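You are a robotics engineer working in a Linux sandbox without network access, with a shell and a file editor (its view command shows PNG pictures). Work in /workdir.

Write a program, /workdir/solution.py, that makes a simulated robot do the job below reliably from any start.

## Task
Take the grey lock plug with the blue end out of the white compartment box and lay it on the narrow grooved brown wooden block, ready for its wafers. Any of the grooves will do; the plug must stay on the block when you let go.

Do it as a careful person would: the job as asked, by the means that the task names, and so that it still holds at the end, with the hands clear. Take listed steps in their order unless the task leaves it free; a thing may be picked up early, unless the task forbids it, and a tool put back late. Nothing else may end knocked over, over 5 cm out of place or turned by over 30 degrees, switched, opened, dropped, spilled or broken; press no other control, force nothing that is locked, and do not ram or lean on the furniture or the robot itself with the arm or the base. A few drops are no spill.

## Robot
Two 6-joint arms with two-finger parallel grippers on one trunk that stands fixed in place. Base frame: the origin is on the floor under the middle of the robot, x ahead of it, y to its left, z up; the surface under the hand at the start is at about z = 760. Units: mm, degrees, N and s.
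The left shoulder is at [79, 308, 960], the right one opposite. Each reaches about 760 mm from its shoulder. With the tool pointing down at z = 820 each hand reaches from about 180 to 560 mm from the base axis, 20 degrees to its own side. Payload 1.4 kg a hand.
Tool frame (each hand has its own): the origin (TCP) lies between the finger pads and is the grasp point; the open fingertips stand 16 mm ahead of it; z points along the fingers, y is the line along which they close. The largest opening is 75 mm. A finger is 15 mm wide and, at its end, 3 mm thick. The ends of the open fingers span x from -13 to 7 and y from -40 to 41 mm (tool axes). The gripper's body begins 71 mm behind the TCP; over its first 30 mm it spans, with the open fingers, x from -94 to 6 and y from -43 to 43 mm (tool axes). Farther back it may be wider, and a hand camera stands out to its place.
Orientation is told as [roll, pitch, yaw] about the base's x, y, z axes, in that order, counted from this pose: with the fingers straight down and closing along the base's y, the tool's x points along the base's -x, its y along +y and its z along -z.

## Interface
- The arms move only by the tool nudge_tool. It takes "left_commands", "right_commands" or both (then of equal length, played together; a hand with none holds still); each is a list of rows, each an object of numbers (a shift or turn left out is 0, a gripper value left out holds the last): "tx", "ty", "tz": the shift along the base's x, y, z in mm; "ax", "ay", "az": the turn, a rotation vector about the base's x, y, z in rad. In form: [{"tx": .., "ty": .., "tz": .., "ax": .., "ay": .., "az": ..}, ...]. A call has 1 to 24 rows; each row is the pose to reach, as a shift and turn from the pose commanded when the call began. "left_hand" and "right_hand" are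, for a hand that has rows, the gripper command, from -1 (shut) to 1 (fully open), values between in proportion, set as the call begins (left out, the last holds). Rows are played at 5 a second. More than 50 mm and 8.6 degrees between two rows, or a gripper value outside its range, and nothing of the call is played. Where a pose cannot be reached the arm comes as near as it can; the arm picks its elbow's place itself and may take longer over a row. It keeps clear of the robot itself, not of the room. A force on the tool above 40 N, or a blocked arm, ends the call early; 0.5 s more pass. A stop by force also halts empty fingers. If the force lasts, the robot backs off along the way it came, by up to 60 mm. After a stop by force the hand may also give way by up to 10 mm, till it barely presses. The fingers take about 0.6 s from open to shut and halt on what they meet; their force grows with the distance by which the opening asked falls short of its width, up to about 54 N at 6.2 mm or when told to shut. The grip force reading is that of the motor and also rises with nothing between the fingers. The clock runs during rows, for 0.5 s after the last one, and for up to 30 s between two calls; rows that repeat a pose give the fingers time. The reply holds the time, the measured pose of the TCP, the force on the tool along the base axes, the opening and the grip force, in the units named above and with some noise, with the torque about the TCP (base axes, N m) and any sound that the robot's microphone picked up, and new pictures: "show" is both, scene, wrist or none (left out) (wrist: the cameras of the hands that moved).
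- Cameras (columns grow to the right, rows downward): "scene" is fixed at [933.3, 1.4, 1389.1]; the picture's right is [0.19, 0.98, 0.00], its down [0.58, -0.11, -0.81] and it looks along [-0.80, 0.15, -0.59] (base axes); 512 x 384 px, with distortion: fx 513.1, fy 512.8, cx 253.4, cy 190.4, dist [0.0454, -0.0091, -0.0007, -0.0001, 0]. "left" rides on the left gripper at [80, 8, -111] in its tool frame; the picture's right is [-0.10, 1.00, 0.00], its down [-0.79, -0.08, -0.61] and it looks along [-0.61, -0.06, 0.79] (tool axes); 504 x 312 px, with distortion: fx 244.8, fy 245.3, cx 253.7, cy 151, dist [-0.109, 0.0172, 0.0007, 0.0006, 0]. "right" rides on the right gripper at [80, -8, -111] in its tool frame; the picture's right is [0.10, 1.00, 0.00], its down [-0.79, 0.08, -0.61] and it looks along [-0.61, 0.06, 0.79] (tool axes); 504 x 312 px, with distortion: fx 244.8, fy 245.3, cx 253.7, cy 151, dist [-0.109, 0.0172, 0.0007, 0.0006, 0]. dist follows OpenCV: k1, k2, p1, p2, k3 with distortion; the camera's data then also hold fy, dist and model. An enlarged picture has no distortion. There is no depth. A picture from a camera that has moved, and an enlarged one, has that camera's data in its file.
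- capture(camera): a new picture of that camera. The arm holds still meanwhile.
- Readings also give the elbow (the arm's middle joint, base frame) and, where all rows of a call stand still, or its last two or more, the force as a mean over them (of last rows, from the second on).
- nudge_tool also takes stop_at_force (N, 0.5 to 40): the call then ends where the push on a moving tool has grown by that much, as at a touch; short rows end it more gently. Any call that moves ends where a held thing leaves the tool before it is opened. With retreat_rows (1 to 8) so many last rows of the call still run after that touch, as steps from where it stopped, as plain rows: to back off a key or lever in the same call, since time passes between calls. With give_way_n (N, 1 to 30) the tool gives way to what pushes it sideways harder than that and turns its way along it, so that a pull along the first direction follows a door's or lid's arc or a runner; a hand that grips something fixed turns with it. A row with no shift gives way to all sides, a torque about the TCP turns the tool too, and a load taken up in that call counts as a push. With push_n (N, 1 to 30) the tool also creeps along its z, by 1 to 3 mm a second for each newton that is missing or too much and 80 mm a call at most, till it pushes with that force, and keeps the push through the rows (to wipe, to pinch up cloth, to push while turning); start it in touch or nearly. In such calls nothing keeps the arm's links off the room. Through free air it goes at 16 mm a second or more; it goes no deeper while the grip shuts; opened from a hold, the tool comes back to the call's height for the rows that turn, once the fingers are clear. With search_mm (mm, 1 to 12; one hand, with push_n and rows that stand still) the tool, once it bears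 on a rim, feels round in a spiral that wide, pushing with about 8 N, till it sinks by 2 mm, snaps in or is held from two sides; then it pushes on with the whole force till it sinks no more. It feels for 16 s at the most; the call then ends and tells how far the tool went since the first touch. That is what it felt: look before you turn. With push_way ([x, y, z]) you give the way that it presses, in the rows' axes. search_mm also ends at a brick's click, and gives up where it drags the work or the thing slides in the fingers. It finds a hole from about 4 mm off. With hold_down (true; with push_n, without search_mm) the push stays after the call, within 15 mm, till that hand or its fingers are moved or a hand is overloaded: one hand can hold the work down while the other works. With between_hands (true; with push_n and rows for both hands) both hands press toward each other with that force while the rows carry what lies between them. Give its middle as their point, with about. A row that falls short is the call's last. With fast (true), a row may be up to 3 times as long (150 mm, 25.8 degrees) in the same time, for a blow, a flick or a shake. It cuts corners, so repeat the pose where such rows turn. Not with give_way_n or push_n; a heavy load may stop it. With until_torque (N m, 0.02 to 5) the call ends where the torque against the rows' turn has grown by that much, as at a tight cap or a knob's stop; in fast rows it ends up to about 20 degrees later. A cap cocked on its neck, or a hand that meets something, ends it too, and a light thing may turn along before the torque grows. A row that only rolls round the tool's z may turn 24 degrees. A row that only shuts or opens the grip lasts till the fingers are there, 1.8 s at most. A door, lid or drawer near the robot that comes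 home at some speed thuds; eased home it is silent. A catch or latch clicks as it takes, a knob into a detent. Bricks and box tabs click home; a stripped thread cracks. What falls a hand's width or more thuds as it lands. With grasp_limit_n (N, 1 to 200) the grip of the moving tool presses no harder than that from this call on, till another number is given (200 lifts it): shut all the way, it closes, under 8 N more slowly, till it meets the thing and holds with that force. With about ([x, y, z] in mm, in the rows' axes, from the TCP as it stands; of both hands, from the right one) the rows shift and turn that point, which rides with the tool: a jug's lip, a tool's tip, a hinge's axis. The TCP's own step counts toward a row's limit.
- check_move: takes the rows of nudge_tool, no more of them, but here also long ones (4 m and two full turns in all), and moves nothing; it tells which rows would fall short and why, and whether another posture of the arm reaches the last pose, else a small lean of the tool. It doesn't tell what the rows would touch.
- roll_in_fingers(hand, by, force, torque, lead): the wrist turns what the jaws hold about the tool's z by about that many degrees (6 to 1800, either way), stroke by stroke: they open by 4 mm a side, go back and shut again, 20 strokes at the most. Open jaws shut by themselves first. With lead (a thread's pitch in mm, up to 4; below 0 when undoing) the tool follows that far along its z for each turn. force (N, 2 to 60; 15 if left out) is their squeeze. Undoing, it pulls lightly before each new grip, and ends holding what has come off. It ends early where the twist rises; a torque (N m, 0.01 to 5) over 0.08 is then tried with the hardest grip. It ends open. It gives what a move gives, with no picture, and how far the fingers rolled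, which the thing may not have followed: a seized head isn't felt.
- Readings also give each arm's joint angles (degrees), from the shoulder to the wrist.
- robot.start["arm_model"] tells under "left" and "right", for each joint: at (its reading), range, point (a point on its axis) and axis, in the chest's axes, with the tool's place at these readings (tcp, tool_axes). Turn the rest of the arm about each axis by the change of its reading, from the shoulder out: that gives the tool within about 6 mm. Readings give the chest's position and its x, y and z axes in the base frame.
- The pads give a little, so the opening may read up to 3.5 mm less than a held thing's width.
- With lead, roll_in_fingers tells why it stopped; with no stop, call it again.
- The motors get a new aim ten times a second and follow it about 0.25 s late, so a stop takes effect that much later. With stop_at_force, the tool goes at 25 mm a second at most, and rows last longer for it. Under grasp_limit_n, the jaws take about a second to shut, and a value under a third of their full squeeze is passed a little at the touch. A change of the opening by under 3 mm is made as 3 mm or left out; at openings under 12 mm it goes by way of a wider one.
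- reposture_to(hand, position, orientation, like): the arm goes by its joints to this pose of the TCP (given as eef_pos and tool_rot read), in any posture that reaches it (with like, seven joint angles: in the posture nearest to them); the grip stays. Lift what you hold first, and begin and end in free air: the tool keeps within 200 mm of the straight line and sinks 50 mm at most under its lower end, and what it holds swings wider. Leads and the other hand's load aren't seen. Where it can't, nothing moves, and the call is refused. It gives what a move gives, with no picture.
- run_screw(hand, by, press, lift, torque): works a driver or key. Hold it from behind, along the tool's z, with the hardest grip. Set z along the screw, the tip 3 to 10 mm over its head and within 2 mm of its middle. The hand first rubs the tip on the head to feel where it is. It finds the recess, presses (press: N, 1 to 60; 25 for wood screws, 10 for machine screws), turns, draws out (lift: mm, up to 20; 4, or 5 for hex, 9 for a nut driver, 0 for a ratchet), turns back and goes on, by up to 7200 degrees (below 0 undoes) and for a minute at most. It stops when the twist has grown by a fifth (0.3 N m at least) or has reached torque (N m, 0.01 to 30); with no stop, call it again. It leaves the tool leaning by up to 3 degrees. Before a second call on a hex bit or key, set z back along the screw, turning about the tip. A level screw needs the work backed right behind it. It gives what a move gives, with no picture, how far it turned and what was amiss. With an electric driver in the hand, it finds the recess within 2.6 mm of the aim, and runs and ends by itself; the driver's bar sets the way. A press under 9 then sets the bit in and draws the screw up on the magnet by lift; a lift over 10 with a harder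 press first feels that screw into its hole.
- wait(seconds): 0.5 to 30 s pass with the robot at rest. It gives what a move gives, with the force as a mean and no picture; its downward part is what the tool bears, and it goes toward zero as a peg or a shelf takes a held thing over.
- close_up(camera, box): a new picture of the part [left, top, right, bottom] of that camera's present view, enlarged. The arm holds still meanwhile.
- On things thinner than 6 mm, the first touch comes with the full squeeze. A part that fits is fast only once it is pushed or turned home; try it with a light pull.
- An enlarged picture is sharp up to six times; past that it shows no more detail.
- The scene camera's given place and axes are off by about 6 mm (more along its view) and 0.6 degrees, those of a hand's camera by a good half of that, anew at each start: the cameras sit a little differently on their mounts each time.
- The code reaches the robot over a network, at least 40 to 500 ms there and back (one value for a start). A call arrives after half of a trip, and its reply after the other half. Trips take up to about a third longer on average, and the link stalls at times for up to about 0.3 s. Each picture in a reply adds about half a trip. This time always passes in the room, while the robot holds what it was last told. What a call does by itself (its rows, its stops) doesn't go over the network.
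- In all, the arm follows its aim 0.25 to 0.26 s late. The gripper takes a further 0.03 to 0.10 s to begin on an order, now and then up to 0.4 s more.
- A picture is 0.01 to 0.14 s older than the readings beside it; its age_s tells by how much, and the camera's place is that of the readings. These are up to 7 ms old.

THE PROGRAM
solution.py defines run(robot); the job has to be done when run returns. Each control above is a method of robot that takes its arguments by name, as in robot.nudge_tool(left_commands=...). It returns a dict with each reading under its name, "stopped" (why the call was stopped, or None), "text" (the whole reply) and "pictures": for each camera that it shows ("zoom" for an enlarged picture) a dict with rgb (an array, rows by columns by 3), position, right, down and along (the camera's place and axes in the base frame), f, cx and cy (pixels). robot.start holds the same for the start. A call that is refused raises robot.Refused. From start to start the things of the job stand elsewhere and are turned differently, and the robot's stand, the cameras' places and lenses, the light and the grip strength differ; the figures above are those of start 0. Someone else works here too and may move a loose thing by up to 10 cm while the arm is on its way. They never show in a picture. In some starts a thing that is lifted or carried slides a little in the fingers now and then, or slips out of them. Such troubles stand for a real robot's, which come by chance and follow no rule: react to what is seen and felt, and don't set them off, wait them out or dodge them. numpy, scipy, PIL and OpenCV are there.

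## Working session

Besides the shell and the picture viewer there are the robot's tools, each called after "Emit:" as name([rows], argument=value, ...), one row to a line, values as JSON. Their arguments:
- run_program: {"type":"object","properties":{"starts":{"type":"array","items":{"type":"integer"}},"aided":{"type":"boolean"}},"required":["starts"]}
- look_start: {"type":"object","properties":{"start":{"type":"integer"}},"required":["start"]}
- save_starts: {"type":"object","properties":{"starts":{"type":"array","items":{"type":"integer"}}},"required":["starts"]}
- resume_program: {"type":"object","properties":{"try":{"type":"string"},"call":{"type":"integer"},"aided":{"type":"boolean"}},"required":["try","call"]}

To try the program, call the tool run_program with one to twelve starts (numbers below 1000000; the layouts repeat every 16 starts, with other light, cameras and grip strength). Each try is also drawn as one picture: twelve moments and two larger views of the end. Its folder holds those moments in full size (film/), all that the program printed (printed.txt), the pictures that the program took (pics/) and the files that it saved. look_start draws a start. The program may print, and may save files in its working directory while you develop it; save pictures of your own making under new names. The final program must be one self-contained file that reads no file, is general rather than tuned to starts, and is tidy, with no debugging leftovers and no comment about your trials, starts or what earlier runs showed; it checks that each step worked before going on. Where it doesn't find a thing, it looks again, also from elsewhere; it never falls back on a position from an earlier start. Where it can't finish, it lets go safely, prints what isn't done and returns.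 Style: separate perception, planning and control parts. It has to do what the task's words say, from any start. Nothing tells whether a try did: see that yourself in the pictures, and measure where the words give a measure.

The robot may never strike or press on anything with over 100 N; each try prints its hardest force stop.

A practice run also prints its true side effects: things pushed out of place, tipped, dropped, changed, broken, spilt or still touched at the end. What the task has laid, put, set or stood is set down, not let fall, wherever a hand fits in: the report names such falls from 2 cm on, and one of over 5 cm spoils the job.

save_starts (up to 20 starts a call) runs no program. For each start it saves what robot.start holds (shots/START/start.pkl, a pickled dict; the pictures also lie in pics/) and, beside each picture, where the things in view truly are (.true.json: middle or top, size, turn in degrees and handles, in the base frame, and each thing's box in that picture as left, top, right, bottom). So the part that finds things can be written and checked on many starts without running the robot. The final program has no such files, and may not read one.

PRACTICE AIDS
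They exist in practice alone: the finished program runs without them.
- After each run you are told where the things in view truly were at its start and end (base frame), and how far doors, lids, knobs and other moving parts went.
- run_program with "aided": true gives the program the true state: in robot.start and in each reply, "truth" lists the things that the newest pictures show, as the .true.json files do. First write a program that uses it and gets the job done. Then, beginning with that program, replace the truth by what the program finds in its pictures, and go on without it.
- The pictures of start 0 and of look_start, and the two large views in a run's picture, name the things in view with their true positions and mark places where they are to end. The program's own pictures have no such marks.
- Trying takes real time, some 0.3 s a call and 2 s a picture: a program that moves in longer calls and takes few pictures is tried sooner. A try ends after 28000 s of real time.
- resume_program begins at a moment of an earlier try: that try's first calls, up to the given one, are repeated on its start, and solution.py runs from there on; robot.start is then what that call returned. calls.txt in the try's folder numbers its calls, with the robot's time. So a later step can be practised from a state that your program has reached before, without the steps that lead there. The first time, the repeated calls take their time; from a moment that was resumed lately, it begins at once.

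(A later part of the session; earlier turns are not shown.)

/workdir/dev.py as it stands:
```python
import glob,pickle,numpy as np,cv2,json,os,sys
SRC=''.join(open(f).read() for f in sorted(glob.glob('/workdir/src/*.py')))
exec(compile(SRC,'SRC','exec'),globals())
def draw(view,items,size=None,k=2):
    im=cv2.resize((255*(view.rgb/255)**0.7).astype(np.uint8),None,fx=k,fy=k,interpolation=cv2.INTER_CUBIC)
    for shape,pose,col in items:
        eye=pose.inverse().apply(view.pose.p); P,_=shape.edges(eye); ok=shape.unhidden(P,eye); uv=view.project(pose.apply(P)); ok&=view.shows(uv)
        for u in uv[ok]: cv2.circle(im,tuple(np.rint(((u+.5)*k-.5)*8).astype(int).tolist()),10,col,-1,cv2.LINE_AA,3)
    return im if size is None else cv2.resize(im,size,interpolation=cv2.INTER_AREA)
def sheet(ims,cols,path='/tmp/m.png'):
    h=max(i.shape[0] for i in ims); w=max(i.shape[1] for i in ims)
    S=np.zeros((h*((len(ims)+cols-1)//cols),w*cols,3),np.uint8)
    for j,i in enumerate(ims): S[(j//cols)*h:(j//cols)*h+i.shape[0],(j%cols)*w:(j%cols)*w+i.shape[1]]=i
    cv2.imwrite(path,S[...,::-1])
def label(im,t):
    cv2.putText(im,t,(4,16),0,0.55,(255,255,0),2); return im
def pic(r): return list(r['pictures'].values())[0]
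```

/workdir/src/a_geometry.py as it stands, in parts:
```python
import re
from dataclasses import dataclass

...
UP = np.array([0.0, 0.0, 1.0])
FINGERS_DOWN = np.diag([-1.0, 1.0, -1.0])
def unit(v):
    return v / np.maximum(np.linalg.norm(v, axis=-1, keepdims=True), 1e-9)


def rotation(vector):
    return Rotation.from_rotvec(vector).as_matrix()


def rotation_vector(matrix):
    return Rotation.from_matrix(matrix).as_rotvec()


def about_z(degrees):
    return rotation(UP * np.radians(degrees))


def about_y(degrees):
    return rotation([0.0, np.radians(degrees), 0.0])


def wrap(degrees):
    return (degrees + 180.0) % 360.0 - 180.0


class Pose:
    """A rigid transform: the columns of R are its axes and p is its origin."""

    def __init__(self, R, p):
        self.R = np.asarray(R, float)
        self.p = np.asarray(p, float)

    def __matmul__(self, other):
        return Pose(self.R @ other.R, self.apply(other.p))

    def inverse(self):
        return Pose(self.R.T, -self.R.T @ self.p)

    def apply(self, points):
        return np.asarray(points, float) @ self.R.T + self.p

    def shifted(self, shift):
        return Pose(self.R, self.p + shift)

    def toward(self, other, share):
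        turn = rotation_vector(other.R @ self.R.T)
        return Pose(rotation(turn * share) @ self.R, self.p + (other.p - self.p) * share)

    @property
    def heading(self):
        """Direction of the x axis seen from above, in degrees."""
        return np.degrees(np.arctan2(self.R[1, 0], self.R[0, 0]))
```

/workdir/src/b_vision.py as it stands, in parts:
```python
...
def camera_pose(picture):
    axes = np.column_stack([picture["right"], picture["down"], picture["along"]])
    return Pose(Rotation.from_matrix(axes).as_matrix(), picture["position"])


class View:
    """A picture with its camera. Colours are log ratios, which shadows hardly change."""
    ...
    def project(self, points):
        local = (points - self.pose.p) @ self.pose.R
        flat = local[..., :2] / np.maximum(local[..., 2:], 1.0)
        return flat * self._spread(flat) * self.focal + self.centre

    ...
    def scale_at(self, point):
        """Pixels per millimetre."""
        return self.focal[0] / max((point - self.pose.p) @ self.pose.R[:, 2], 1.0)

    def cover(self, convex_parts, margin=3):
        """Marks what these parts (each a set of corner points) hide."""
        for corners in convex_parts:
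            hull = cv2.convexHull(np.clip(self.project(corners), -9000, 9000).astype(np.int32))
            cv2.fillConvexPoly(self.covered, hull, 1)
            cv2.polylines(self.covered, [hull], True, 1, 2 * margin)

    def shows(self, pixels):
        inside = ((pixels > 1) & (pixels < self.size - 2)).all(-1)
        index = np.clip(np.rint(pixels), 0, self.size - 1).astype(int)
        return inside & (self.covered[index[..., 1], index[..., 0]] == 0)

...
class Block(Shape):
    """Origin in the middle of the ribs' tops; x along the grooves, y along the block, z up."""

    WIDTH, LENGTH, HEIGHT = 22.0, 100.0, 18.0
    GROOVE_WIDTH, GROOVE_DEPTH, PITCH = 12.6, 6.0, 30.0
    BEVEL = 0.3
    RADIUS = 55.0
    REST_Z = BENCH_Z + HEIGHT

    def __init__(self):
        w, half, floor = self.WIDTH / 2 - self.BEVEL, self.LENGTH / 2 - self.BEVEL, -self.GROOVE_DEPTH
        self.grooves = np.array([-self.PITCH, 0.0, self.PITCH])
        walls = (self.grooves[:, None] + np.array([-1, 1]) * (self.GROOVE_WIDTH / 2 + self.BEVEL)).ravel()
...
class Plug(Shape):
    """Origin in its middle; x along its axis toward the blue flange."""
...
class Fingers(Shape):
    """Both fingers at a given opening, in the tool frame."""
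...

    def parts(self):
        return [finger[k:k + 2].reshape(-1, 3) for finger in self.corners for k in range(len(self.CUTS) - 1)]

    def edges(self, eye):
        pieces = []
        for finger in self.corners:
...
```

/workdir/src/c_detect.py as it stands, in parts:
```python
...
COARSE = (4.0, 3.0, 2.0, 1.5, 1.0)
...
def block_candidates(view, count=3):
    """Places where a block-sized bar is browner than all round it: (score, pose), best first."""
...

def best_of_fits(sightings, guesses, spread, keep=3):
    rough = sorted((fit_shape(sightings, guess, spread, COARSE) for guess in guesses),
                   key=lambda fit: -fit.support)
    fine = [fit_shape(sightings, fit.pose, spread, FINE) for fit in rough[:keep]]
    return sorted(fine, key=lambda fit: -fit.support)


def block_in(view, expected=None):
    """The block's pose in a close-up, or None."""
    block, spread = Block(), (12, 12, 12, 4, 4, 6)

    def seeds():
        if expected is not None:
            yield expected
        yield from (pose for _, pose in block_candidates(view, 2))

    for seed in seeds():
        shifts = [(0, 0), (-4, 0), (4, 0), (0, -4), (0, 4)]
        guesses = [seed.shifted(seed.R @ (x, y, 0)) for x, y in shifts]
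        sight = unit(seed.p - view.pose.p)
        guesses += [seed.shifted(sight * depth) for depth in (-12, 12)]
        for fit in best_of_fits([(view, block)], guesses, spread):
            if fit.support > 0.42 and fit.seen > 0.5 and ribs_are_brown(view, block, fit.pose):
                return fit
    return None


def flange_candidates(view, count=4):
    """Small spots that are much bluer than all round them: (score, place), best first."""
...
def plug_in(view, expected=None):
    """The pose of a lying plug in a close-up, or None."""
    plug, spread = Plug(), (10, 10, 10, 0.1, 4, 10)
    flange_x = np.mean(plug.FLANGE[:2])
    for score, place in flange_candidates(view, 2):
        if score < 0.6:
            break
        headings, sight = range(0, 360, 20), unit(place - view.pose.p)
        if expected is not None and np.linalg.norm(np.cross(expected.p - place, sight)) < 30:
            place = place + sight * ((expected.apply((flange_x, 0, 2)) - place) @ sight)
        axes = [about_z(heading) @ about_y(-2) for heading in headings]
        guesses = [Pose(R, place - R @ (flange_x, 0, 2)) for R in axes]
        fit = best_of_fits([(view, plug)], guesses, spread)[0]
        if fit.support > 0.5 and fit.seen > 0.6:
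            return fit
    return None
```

View /workdir/shots/14/pics/000_scene.png

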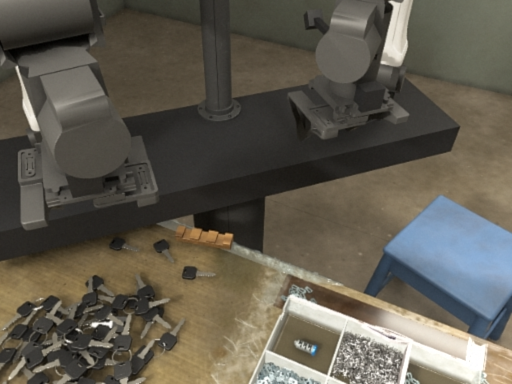

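```bash
cd /workdir; python - <<'E'
s=open('src/a_geometry.py').read()
s=s.replace("import re\n","")
s=s.replace('''def about_y(degrees):''','''def about_x(degrees):
    return rotation([np.radians(degrees), 0.0, 0.0])


def about_y(degrees):''')
s=s.replace('''        return np.degrees(np.arctan2(self.R[1, 0], self.R[0, 0]))
''','''        return bearing(self.R[:, 0])
''')
s=s.replace('''class Pose:''','''def bearing(vector):
    return np.degrees(np.arctan2(vector[1], vector[0]))


class Pose:''')
s=s.replace('''    @property
    def heading''','''    def angle_to(self, other):
        return np.degrees(np.linalg.norm(rotation_vector(other.R @ self.R.T)))

    @property
    def heading''')
s=s.rstrip()+'''


ORIGIN = Pose(np.eye(3), np.zeros(3))


'''
open('src/a_geometry.py','w').write(s)

s=open('src/b_vision.py').read()
s=s.replace('''    def parts(self):
        return [finger[k:k + 2].reshape(-1, 3) for finger in self.corners for k in range(len(self.CUTS) - 1)]
''','''    def parts(self):
        """The fingers and the gripper's body as convex parts."""
        body = np.array([(x, y, z) for x in (-94, 10) for y in (-55, 55) for z in (-100, -56)], float)
        return [body] + [finger[k:k + 2].reshape(-1, 3) for finger in self.corners for k in range(3)]
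''')
s=s.replace("12.6, 6.0, 30.0","12.8, 6.5, 30.0")
open('src/b_vision.py','w').write(s)

s=open('src/c_detect.py').read()
s=s.replace("fit.support > 0.42 and fit.seen > 0.5 and","fit.support > 0.55 and fit.seen > 0.35 and")
s=s.replace('''        fit = best_of_fits([(view, plug)], guesses, spread)[0]
''','''        fit = best_of_fits([(view, plug)], guesses, spread)[0]
        guesses = [fit.pose.shifted(sight * depth) for depth in (-16, -8, 0, 8)]
        fit = best_of_fits([(view, plug)], guesses, spread, fit_from=(1.2, 0.8))[0]
''').replace("spread, keep=3):","spread, keep=3, fit_from=COARSE):").replace("guess, spread, COARSE)","guess, spread, fit_from)")
s=s.rstrip()+'''


def fingers_in(sightings, sight_axes):
    """Where the fingers really are, in the tool frame that the camera's data imply; or None."""
    steps = (-4.5, 0.0, 4.5)
    guesses = [ORIGIN.shifted(sight_axes @ (a, b, c)) for a in steps for b in steps for c in steps]
    fit = best_of_fits(sightings, guesses, (4, 4, 4, 0.4, 0.4, 0.4))[0]
    return fit if fit.support > 0.65 else None


'''
open('src/c_detect.py','w').write(s)
E
cat > src/d_cameras.py <<'E'
# ---------------------------------------------------------------------------
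# Perception: the cameras
# ---------------------------------------------------------------------------

class Camera:
    """A camera that stands still."""

    def __init__(self, robot, name):
        self.robot, self.name = robot, name
        self.first = robot.start["pictures"][name]

    def pose(self):
        return camera_pose(self.first)

    def view_of(self, picture):
        return View(picture)

    def whole(self):
        return self.view_of(self.robot.capture(camera=self.name)["pictures"][self.name])

    def enlarge(self, point, radius):
        """An enlarged picture of a ball round this point, or None where that is out of sight."""
        lens = View(self.first, self.pose())
        middle = lens.project(point)
        if (point - lens.pose.p) @ lens.pose.R[:, 2] < 40 or not lens.shows(middle):
            return None
        size = lens.size * np.clip(2 * radius * lens.scale_at(point) / lens.size[1], 1 / 6, 0.9)
        corner = np.clip(middle - size / 2, 0, lens.size - size)
        box = [int(round(edge)) for edge in np.r_[corner, corner + size]]
        return self.robot.close_up(camera=self.name, box=box)["pictures"]["zoom"]

    def close_up(self, point, radius):
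        picture = self.enlarge(point, radius)
        return picture and self.view_of(picture)


class HandCamera(Camera):
    """A camera on a hand. What it finds is placed relative to the fingers, whatever the arm's errors."""

    def __init__(self, robot, arm):
        super().__init__(robot, arm.side)
        self.arm = arm
        self.told_mount = tool_pose(robot.start, arm.side).inverse() @ camera_pose(self.first)
        self.mount = self.told_mount
        self.finger_sightings = []

    def pose(self):
        return self.arm.pose @ self.mount

    def view_of(self, picture):
        self.arm.pose = camera_pose(picture) @ self.told_mount.inverse()
        view = View(picture, self.pose())
        view.cover([self.arm.pose.apply(part) for part in Fingers(self.arm.opening).parts()])
        return view

    def calibrate(self):
        """Corrects the mount by the outline of the open fingers. Tells whether that was clear."""
        picture = self.enlarge(self.arm.pose.apply((7.0, 0.0, 0.0)), 38.0)
        self.finger_sightings.append((View(picture, self.told_mount), Fingers(self.arm.opening)))
        fit = fingers_in(self.finger_sightings[-2:], self.told_mount.R)
        if fit:
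            self.mount = fit.pose.inverse() @ self.told_mount
        return fit is not None


@dataclass
class Target:
    """A kind of thing to look for."""

    name: str
    radius: float
    candidates: callable
    fit_in: callable


PLUG = Target("plug", 27.0, lambda view: [place for _, place in flange_candidates(view, 3)], plug_in)
BLOCK = Target("block", 55.0, lambda view: [pose.p for _, pose in block_candidates(view)], block_in)


def look_for(target, camera, expected=None):
    """The thing's pose as this camera sees it from where it is, or None."""
    def places():
        if expected is not None:
            yield expected.p, expected
        yield from ((place, None) for place in target.candidates(camera.whole()))

    for place, hint in places():
        view = camera.close_up(place, target.radius)
        fit = view and target.fit_in(view, hint)
        if fit:
            return fit.pose
    return None


E
cat > src/e_plan.py <<'E'
# ---------------------------------------------------------------------------
# Planning
# ---------------------------------------------------------------------------

SHOULDERS = {"left": np.array([79.0, 308.0, 960.0]), "right": np.array([79.0, -308.0, 960.0])}
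MAX_TWIST = 125.0          # of the wrist, either way from pointing straight out
TRAVEL_Z = 850.0           # the fingertips clear the box's walls

# The fingers' backs slant, so the hand leans toward its camera to fit between the box's walls.
LEAN = 13.0
GRIP_POINT = np.array([-1.0, 0.0, 11.7])   # where the plug's axis is to cross the pads, in the tool frame
GRIP_X = -1.5                              # the point of that axis, clear of the flange
SEAT_X = 1.0                               # the plug lies off the block's middle so that the flange overhangs


def hand_heading(tool):
    """The direction, seen from above, in which the hand's camera looks."""
    return wrap(tool.heading + 180.0)


def twist(side, tool):
    return wrap(hand_heading(tool) - bearing(tool.p - SHOULDERS[side]))


def attitude(heading, lean=LEAN, roll=0.0):
    return about_z(heading) @ about_x(roll) @ about_y(-lean) @ FINGERS_DOWN


def path(side, start, goal, step):
    """Poses along a straight line, eased at both ends, with the wrist turning through its middle."""
    outward = [bearing(pose.p - SHOULDERS[side]) for pose in (start, goal)]
    turn = twist(side, goal) - twist(side, start) + wrap(outward[1] - outward[0])
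    unturned = Pose(about_z(-turn) @ goal.R, goal.p)
    length = max(np.linalg.norm(goal.p - start.p) / step, (abs(turn) + start.angle_to(unturned)) / 6.5)
    shares = np.linspace(0, 1, int(1.2 * length) + 2)[1:]
    shares -= 0.2 * np.sin(2 * np.pi * shares) / (2 * np.pi)
    between = [start.toward(unturned, share) for share in shares]
    return [Pose(about_z(turn * share) @ pose.R, pose.p) for share, pose in zip(shares, between)]


def fingertips(tool, opening):
    return tool.apply(Fingers(opening).corners[:, 0].reshape(-1, 3))


@dataclass
class Grip:
    """A way to take the lying plug: with the camera at its tail or (flipped) at its flange."""

    flipped: bool
    lean: float = LEAN
    roll: float = 0.0

    def tool_for(self, plug):
        R = attitude(plug.heading + 180.0 * self.flipped, self.lean, self.roll)
        return Pose(R, plug.apply((GRIP_X, 0.0, 0.0)) - R @ GRIP_POINT)


@dataclass
class Seat:
    """A way to lay the plug: which groove, which way round, and how far off level the hand may hold it."""

    groove: float
    flipped: bool
    pitch: float = 0.0
    roll: float = 0.0

    def plug_on(self, block):
        R = about_z(180.0 * self.flipped)
        return block @ Pose(R, R @ (SEAT_X, 0.0, 0.0) + (0.0, self.groove, Plug.BODY[2] - Block.GROOVE_DEPTH))

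    def tool_for(self, block, held):
        """The tool's pose with the plug over the groove and the fingertips on the ribs."""
        tool = self.plug_on(block) @ Pose(about_x(self.roll) @ about_y(self.pitch), np.zeros(3)) @ held.inverse()
        lowest = block.inverse().apply(fingertips(tool, 2 * Plug.BODY[2]))[:, 2].min()
        return tool.shifted(block.R[:, 2] * max(-lowest, 0.0))


def grips():
    return [Grip(flipped, lean, roll) for lean, roll in ((LEAN, 0), (LEAN + 8, 0), (LEAN, -12), (LEAN, 12))
            for flipped in (False, True)]


def seats():
    tilts = ((0, 0), (6, 0), (-6, 0), (0, -10), (0, 10), (11, 0), (-11, 0), (9, -12), (9, 12), (-9, -12), (-9, 12))
    return [Seat(groove, flipped, pitch, roll) for pitch, roll in tilts
            for groove in (0.0, -Block.PITCH, Block.PITCH) for flipped in (False, True)]


def first_in_reach(arm, options, tool_for):
    """The first option whose pose the arm reaches from above, with room to spare if any has that."""
    posed = [(option, tool_for(option)) for option in options]
    for spare in (12.0, 4.0, 0.0):
        for option, tool in posed:
            if abs(twist(arm.side, tool)) > MAX_TWIST - 2 * spare:
                continue
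            outward = unit((tool.p - SHOULDERS[arm.side]) * (1, 1, 0))
            shifts = (UP * (TRAVEL_Z - tool.p[2]), outward * spare, (-spare, 0.0, 0.0))
            if arm.reaches([tool.shifted(shift) for shift in shifts]):
                return option
    return None


def viewpoint(side, place, height=890.0):
    """A pose from which the hand's camera looks down on this place, ahead of the fingers."""
    outward = unit((place - SHOULDERS[side]) * (1, 1, 0))
    distance = np.clip(np.linalg.norm((place - SHOULDERS[side])[:2]) + 15, 290, 430)
    position = SHOULDERS[side] + outward * distance
    return Pose(attitude(bearing(outward), 5.0), (max(position[0], 250.0), position[1], height))


E
cat > src/f_control.py <<'E'
# ---------------------------------------------------------------------------
# Control
# ---------------------------------------------------------------------------

FULL_OPENING = 75.0


class Setback(Exception):
    """A step didn't work."""


def tool_pose(reply, side):
    turn = Rotation.from_euler("xyz", reply[f"{side}_tool_rot"], degrees=True).as_matrix()
    return Pose(turn @ FINGERS_DOWN, reply[f"{side}_eef_pos"])


class Arm:
    """One arm. Every move is told as the way from the measured pose, which cancels sag and friction."""

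    def __init__(self, robot, side):
        self.robot, self.side = robot, side
        self._read(robot.start)

    def _read(self, reply):
        self.pose = tool_pose(reply, self.side)
        self.opening = reply[f"{self.side}_opening"]
        self.force = np.array(reply[f"{self.side}_force"], float)

    def _rows(self, poses):
        steps = [np.r_[pose.p - self.pose.p, rotation_vector(pose.R @ self.pose.R.T)] for pose in poses]
        names = ("tx", "ty", "tz", "ax", "ay", "az")
        return {f"{self.side}_commands": [dict(zip(names, step.tolist())) for step in steps]}

    def _play(self, poses, **options):
        reply = self.robot.nudge_tool(**self._rows(poses), **options)
        self._read(reply)
        if reply["stopped"]:
            raise Setback(f"the arm was stopped ({reply['stopped']})")

    def reaches(self, poses):
        lead_in = path(self.side, self.pose, poses[0], 100.0)[3:-1:4]
        return "fall short" not in self.robot.check_move(**self._rows(lead_in + poses))["text"]

    def move(self, goal, step=30.0):
        for _ in range(3):
            poses = path(self.side, self.pose, goal, step)
            self._play(poses[:24])
            if len(poses) <= 24:
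                break

    def settle(self, goal, tolerance, tries=6, step=20.0):
        """Moves till the tool is within the tolerance (mm along the hand's heading, across it, up)."""
        axes = about_z(hand_heading(goal))
        for _ in range(tries):
            aligned = self.pose.angle_to(goal) < 1.5
            if aligned and (np.abs((goal.p - self.pose.p) @ axes) <= tolerance).all():
                return True
            self.move(Pose(self.pose.R, goal.p) if aligned else goal, step)
        return False

    def rise_to(self, z):
        for _ in range(4):
            if self.pose.p[2] < z - 3:
                self.move(self.pose.shifted(UP * (z - self.pose.p[2])), 15.0)

    def set_opening(self, opening, rows=3):
        self._play([self.pose] * rows, **{f"{self.side}_hand": 2 * opening / FULL_OPENING - 1})


E
cat > src/g_job.py <<'E'
def run(robot):
    arm, other = Arm(robot, "right"), Arm(robot, "left")
    other.move(Pose(other.pose.R, (270, 390, 970)), 40)
    scene, eye = Camera(robot, "scene"), HandCamera(robot, arm)
    eye.calibrate()
    plug = look_for(PLUG, scene) or look_for(PLUG, eye)
    block = look_for(BLOCK, scene) or look_for(BLOCK, eye)
    grip = first_in_reach(arm, grips(), lambda grip: grip.tool_for(plug))
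    note('grip', grip)
    goal = grip.tool_for(plug)
    arm.move(Pose(goal.R, (*goal.p[:2], TRAVEL_Z)))
    eye.calibrate()
    arm.set_opening(30)
    for height in (70, 70, 35, 12, 8):
        plug = look_for(PLUG, eye, plug)
        goal = grip.tool_for(plug)
        note('rel', height, (goal.p - arm.pose.p) @ about_z(plug.heading))
        arm.settle(goal.shifted(UP * height), (1.5, 1.5, 3))
    plug = look_for(PLUG, eye, plug)
    goal = grip.tool_for(plug)
    for k in range(8):
        arm.move(Pose(arm.pose.R, (*goal.p[:2], arm.pose.p[2] - 3)))
        note('down', (goal.p - arm.pose.p) @ about_z(plug.heading), arm.force)
    plug = look_for(PLUG, eye, plug)
    note('touch', (grip.tool_for(plug).p - arm.pose.p) @ about_z(plug.heading))
    arm.move(arm.pose.shifted(UP * 10))
    note('back', (goal.p - arm.pose.p) @ about_z(plug.heading), arm.force)
    arm.set_opening(0, 5)
    note('shut', arm.opening)
    held = grip.tool_for(plug).inverse() @ Pose(about_z(plug.heading), plug.p)
    eye.close_up(arm.pose.apply(held.p), 27)
    arm.rise_to(842)
    eye.close_up(arm.pose.apply(held.p), 27)
    seat = first_in_reach(arm, seats(), lambda seat: seat.tool_for(block, held))
    note('seat', seat)
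    goal = seat.tool_for(block, held)
    arm.move(Pose(goal.R, (*goal.p[:2], 842)), 20)
    for height in (45, 45, 20, 8, 4):
        block = look_for(BLOCK, eye, block)
        goal = seat.tool_for(block, held)
        if abs(wrap(hand_heading(goal) - hand_heading(arm.pose))) > 90:
            block = block @ Pose(about_z(180), np.zeros(3))
            goal = seat.tool_for(block, held)
        note('rel', height, (goal.p - arm.pose.p) @ about_z(hand_heading(goal)), arm.opening)
        arm.settle(goal.shifted(UP * height), (1.5, 1.0, 2.5), 10)
    eye.close_up(arm.pose.apply(held.p), 27)
    for k in range(5):
        arm.move(Pose(arm.pose.R, (*goal.p[:2], arm.pose.p[2] - 2.5)))
        note('down', (goal.p - arm.pose.p) @ about_z(hand_heading(goal)), arm.force)
    block = look_for(BLOCK, eye, block)
    note('touch', (seat.tool_for(block, held).p - arm.pose.p) @ about_z(hand_heading(goal)))
    arm.move(arm.pose.shifted(UP * 4))
    arm.set_opening(17)
    eye.close_up(arm.pose.apply(held.p), 27)
    arm.set_opening(34)
    arm.rise_to(835)
    look_for(BLOCK, eye, block)
    look_for(PLUG, eye, seat.plug_on(block))
    arm.rise_to(880)
E
cat > hook.py <<'E'


# ===== development hook =====
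import pickle as _pickle, traceback as _tb
_LOG=[]; _TXT=[]
def _fmt(x):
    if isinstance(x,Pose): return f"{x.p.round(1).tolist()} {Rotation.from_matrix(x.R).as_euler('xyz',degrees=True).round(1).tolist()}"
    if isinstance(x,Fit): return f"fit {x.support:.2f} {x.seen:.2f} {_fmt(x.pose)}"
    if isinstance(x,np.ndarray): return str(x.round(1).tolist())
    if isinstance(x,(float,np.floating)): return f"{x:.2f}"
    return str(x)
_N=[0]
def note(*a): _TXT.append(f"[{_N[0]}] "+' '.join(_fmt(x) for x in a))
def _spy(name,f):
    def g(view,*a,**k):
        r=f(view,*a,**k); note(name,r)
        if isinstance(view,View):
            _LOG.append((_N[0],name,dict(rgb=view.rgb.astype(np.uint8),R=view.pose.R,p=view.pose.p,focal=view.focal,centre=view.centre,radial=view.radial,covered=np.packbits(view.covered)),
                [(x.R,x.p) if isinstance(x,Pose) else x if isinstance(x,(int,float,type(None))) else None for x in a], r and (r.pose.R,r.pose.p,r.support)))
        return r
    return g
PLUG.fit_in=_spy('plug',PLUG.fit_in); BLOCK.fit_in=_spy('block',BLOCK.fit_in); fingers_in=_spy('fingers',fingers_in)
for _n in ('held_plug_in','seated_plug_in','box_in'):
    if _n in globals(): globals()[_n]=_spy(_n,globals()[_n])
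_view_of=HandCamera.view_of
def _vo(self,picture):
    v=_view_of(self,picture); _LOG.append((_N[0],'view',dict(picture),(self.arm.pose.R,self.arm.pose.p,self.mount.R,self.mount.p,self.arm.opening),None)); return v
HandCamera.view_of=_vo
class _Robot:
    def __init__(s,r): s._r=r; s.start=r.start; s.Refused=r.Refused
    def __getattr__(s,n):
        f=getattr(s._r,n)
        def g(**k):
            _N[0]+=1; r=f(**k)
            if n=='nudge_tool':
                side='right' if 'right_commands' in k else 'left'; last=k[side+'_commands'][-1]
                _TXT.append(f"[{_N[0]}]   mv {side[0]} n={len(k[side+'_commands'])} d={[round(last[a],1) for a in('tx','ty','tz')]} {dict((a,b) for a,b in k.items() if 'commands' not in a) or ''} -> {r[side+'_eef_pos']} {r[side+'_tool_rot']} F{r[side+'_force']} o={r[side+'_opening']} g={r[side+'_gripper_force']} {r['stopped'] or ''} {'SHORT' if 'reach' in r['text'] else ''} {[l for l in r['text'].splitlines() if 'sound' in l or 'heard' in l] or ''}")
            if n=='check_move': _TXT.append(f"[{_N[0]}]   chk {r['text'][:110]}")
            for t in r.get('truth') or []:
                if t['name'] in('lock plug','grooved block') and r.get('pictures'): _TXT.append(f"[{_N[0]}]     true {t['name']} {t['centre']} {t['yaw']} {t['tilt']}")
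            return r
        return g
_run=run
def run(robot):
    try: _run(_Robot(robot))
    except Exception: _TXT.append(_tb.format_exc()); print('CRASH',_tb.format_exc()[-300:])
    finally:
        open('log.txt','w').write('\n'.join(_TXT)+'\n'); _pickle.dump(_LOG,open('log.pkl','wb'))
E
cat > build.sh <<'E'
#!/bin/bash
cd /workdir; cat src/*.py > solution.py
[ "$1" = final ] || cat hook.py >> solution.py
python -c "import ast;ast.parse(open('/workdir/solution.py').read())" && wc -l solution.py
E
chmod +x build.sh; ./build.sh
```

```text
895 solution.py
```

Emit:
run_program(starts=[16], aided=true)

```text
start 16: the program ran to its end; ended at 25 s after 27 calls; force stops 0; side effects: none; picture: runs/010_start16/film.png
truly, at the start (base frame, mm): lock plug middle [380.0, -23.0, 770.0], turned -135.0 degrees; grooved block middle [288.0, -125.0, 769.0], turned 31.0 degrees; high-window wafer middle [287.0, 25.0, 761.0], turned 22.0 degrees; high-window wafer middle [285.0, 4.0, 763.0], turned -85.0 degrees; high-window wafer middle [285.0, 16.0, 761.0], turned -142.0 degrees; high-window wafer middle [277.0, 7.0, 761.0], turned -141.0 degrees; high-window wafer middle [281.0, -2.0, 763.0], turned -29.0 degrees; high-window wafer middle [296.0, 4.0, 763.0], turned 20.0 degrees; high-window wafer middle [295.0, 11.0, 761.0], turned 180.0 degrees; high-window wafer middle [294.0, -1.0, 763.0], turned -9.0 degrees; high-window wafer middle [310.0, 25.0, 762.0], turned 0.0 degrees; high-window wafer middle [309.0, 11.0, 763.0], turned 0.0 degrees; high-window wafer middle [300.0, -7.0, 765.0], turned 43.0 degrees; high-window wafer middle [314.0, 18.0, 763.0], turned 16.0 degrees; high-window wafer middle [309.0, 2.0, 764.0], turned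 103.0 degrees; high-window wafer middle [293.0, -9.0, 761.0], turned -4.0 degrees
truly, at the end (base frame, mm): lock plug middle [380.0, -23.0, 770.0], turned -135.0 degrees; grooved block middle [288.0, -125.0, 769.0], turned 31.0 degrees; high-window wafer middle [316.0, -8.0, 763.0], turned -136.0 degrees; high-window wafer middle [317.0, 3.0, 761.0], turned 136.0 degrees; high-window wafer middle [311.0, -5.0, 763.0], turned -161.0 degrees; high-window wafer middle [311.0, -15.0, 762.0], turned 60.0 degrees; high-window wafer middle [309.0, 2.0, 764.0], turned 103.0 degrees; high-window wafer middle [305.0, -6.0, 762.0], turned -107.0 degrees; high-window wafer middle [314.0, 18.0, 763.0], turned 16.0 degrees; high-window wafer middle [309.0, 11.0, 763.0], turned 0.0 degrees; high-window wafer middle [313.0, 19.0, 761.0], turned -87.0 degrees; high-window wafer middle [300.0, -7.0, 765.0], turned 43.0 degrees; high-window wafer middle [305.0, 6.0, 763.0], turned -98.0 degrees; high-window wafer middle [300.0, -13.0, 762.0], turned 83.0 degrees; high-window wafer middle [301.0, 1.0, 761.0], turned 170.0 degrees; high-window wafer middle [310.0, 25.0, 762.0], turned 0.0 degrees
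truly, parts that move: key ring turns from -150 (shut) to 150 (open) degrees: 17.8 at the start, 17.8 to 17.8 on the way, 17.8 at the end; second key turns from -150 (shut) to 150 (open) degrees: 1.8 at the start, 1.8 to 1.8 on the way, 1.8 at the end; second key turns from -150 (shut) to 150 (open) degrees: 47.5 at the start, 47.5 to 47.5 on the way, 47.5 at the end; second key turns from -150 (shut) to 150 (open) degrees: 19.4 at the start, 19.4 to 19.4 on the way, 19.4 at the end; key ring turns from -150 (shut) to 150 (open) degrees: -6.8 at the start, -6.8 to -6.8 on the way, -6.8 at the end; second key turns from -150 (shut) to 150 (open) degrees: 24.1 at the start, 24.1 to 24.1 on the way, 24.1 at the end; second key turns from -150 (shut) to 150 (open) degrees: 39.9 at the start, 39.9 to 39.9 on the way, 39.9 at the end; key ring turns from -150 (shut) to 150 (open) degrees: -39.6 at the start, -39.6 to -39.6 on the way, -39.6 at the end
CRASH ~~~^^^^^^^^^^^^^^^
  File "solution.py", line 804, in run
    goal = grip.tool_for(plug)
  File "solution.py", line 663, in tool_for
    R = attitude(plug.heading + 180.0 * self.flipped, self.lean, self.roll)
                 ^^^^^^^^^^^^
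AttributeError: 'NoneType' object has no attribute 'heading'
```

```bash
cd /workdir; cut -c1-190 runs/010_start16/log.txt
```

```text
[1]   mv l n=11 d=[3.7, 333.7, 4.2]  -> [266.4, 388.7, 970.0] [1.0, 0.3, -0.1] F[-3.5, -2.9, -2.3] o=75.0 g=0.1   
[2]     true lock plug [380.0, -23.0, 770.0] -135.0 3
[2]     true grooved block [288.0, -125.0, 769.0] 31.0 0
[2] fingers fit 0.90 0.97 [-1.9, -1.4, 5.1] [0.3, -0.1, -0.0]
[3]     true lock plug [380.0, -23.0, 770.0] -135.0 3
[3]     true grooved block [288.0, -125.0, 769.0] 31.0 0
[4]     true lock plug [380.0, -23.0, 770.0] -135.0 3
[4]     true grooved block [288.0, -125.0, 769.0] 31.0 0
[4] plug fit 0.74 1.00 [381.5, -28.0, 781.3] [-0.1, 0.8, 46.7]
[5]     true lock plug [380.0, -23.0, 770.0] -135.0 3
[5]     true grooved block [288.0, -125.0, 769.0] 31.0 0
[6]     true lock plug [380.0, -23.0, 770.0] -135.0 3
[6]     true grooved block [288.0, -125.0, 769.0] 31.0 0
[6] block fit 0.78 1.00 [290.5, -129.1, 785.6] [0.2, 0.9, 31.4]
[7]   chk every row is in reach
[7] grip Grip(flipped=False, lean=13.0, roll=0)
[8]   mv r n=11 d=[51.3, 190.0, -148.4]  -> [376.3, -35.3, 853.2] [-0.3, -12.7, 46.1] F[-3.7, -3.7, 0.0] o=75.0 g=0.0   
[9]     true lock plug [380.0, -23.0, 770.0] -135.0 3
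[9]     true grooved block [288.0, -125.0, 769.0] 31.0 0
[9] fingers fit 0.84 0.97 [-1.9, -1.4, 5.1] [0.4, -0.1, -0.1]
[10]   mv r n=3 d=[0.0, 0.0, 0.0] {'right_hand': -0.19999999999999996} -> [377.6, -33.1, 853.2] [-0.1, -13.2, 46.2] F[-2.2, -3.4, 0.0] o=30.6 g=0.1   
[11]     true lock plug [380.0, -23.0, 770.0] -135.0 3
[11]     true grooved block [288.0, -125.0, 769.0] 31.0 0
[11] plug fit 0.79 1.00 [374.1, -12.6, 774.7] [-0.4, -3.1, 49.0]
[11] rel 70 [8.2, 15.6, -67.5]
[12]   mv r n=2 d=[-6.4, 16.4, 2.5]  -> [370.8, -17.6, 854.6] [0.2, -13.1, 48.9] F[-4.1, -4.1, -0.4] o=30.6 g=0.0   
[13]     true lock plug [380.0, -23.0, 770.0] -135.0 3
[13]     true grooved block [288.0, -125.0, 769.0] 31.0 0
[13] plug fit 0.77 1.00 [374.4, -10.9, 773.8] [-0.3, -3.1, 48.8]
[13] rel 70 [2.0, 1.0, -69.8]
[14]   mv r n=1 d=[0.5, 2.2, 0.2]  -> [372.1, -14.3, 854.7] [0.1, -13.1, 49.2] F[-3.7, -4.3, -0.3] o=30.6 g=0.0   
[15]     true lock plug [380.0, -23.0, 770.0] -135.0 3
[15]     true grooved block [288.0, -125.0, 769.0] 31.0 0
[15] plug fit 0.57 1.00 [374.6, -8.7, 772.7] [0.0, -0.3, 39.7]
[15] rel 35 [0.3, 2.4, -71.5]
[16]   mv r n=3 d=[-1.3, 2.0, -36.5]  -> [373.7, -10.3, 820.9] [0.1, -13.2, 40.1] F[1.2, -0.4, 2.5] o=30.6 g=0.0   
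[17]   mv r n=1 d=[-3.0, -1.7, -2.1]  -> [369.6, -12.9, 815.8] [0.1, -12.6, 40.1] F[1.6, -0.2, 2.8] o=30.6 g=0.0   
[18]   mv r n=1 d=[1.1, 0.9, 3.0]  -> [369.3, -12.8, 815.9] [0.1, -12.6, 40.1] F[-2.0, -2.2, 0.9] o=30.6 g=0.0   
[19]   mv r n=1 d=[1.4, 0.8, 2.9]  -> [370.1, -11.9, 818.8] [0.1, -12.5, 40.1] F[-0.4, -1.1, -1.0] o=30.6 g=0.1   
[20]     true lock plug [380.0, -23.0, 770.0] -135.0 3
[20]     true grooved block [288.0, -125.0, 769.0] 31.0 0
[20] plug fit 0.50 1.00 [377.8, -5.8, 765.1] [0.1, -4.8, 36.6]
[20] rel 12 [5.1, -0.3, -43.1]
[21]   mv r n=2 d=[4.2, 2.8, -31.1]  -> [377.3, -5.7, 794.8] [0.0, -13.9, 37.0] F[-0.2, -0.5, 2.3] o=30.6 g=0.0   
[22]   mv r n=1 d=[-3.6, -3.2, -6.6]  -> [372.5, -9.1, 786.1] [0.0, -13.7, 36.9] F[2.6, 1.9, 0.9] o=30.6 g=0.1   
[23]     true lock plug [380.0, -23.0, 770.0] -135.0 3
[23]     true grooved block [288.0, -125.0, 769.0] 31.0 0
[23] plug None
[24]     true lock plug [380.0, -23.0, 770.0] -135.0 3
[24]     true grooved block [288.0, -125.0, 769.0] 31.0 0
[25]     true lock plug [380.0, -23.0, 770.0] -135.0 3
[25]     true grooved block [288.0, -125.0, 769.0] 31.0 0
[25] plug None
[26]     true lock plug [380.0, -23.0, 770.0] -135.0 3
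[26]     true grooved block [288.0, -125.0, 769.0] 31.0 0
[26] plug None
[27]     true lock plug [380.0, -23.0, 770.0] -135.0 3
[27]     true grooved block [288.0, -125.0, 769.0] 31.0 0
[27] plug None
Traceback (most recent call last):
  File "solution.py", line 892, in run
    try: _run(_Robot(robot))
         ~~~~^^^^^^^^^^^^^^^
  File "solution.py", line 804, in run
    goal = grip.tool_for(plug)
  File "solution.py", line 663, in tool_for
    R = attitude(plug.heading + 180.0 * self.flipped, self.lean, self.roll)
                 ^^^^^^^^^^^^
AttributeError: 'NoneType' object has no attribute 'heading'
```

```bash
cd /workdir; cat >> dev.py <<'E'
def load(run):
    out=[]
    for n,name,d,args,res in pickle.load(open(glob.glob(f'/workdir/runs/{run}*/log.pkl')[0] if not run.endswith('.pkl') else run,'rb')):
        if name=='view': out.append((n,name,d,args,None)); continue
        v=View(dict(rgb=d['rgb'],f=d['focal'][0],fy=d['focal'][1],cx=d['centre'][0],cy=d['centre'][1],dist=d['radial']),Pose(d['R'],d['p']))
        v.covered=np.unpackbits(d['covered'])[:v.covered.size].reshape(v.covered.shape)
        out.append((n,name,v,[Pose(*a) if isinstance(a,tuple) else a for a in args],res and Fit(Pose(res[0],res[1]),res[2],1)))
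    return out
def fs(f): return 'None' if not f else f"{f.support:.2f} {f.seen:.2f} {f.pose.p.round(1)} {Rotation.from_matrix(f.pose.R).as_euler('xyz',degrees=True).round(1)}"
E
cat > /tmp/a.py <<'E'
exec(open('/workdir/dev.py').read())
L=[x for x in load('010') if x[1]=='plug' and x[0] in (13,15,20,23)]
sheet([label(draw(v,[(Plug(),f.pose,(255,0,0))] if f else []),str(n)) for n,_,v,a,f in L],2)
E
python /tmp/a.py
```

```text
(no output)
```

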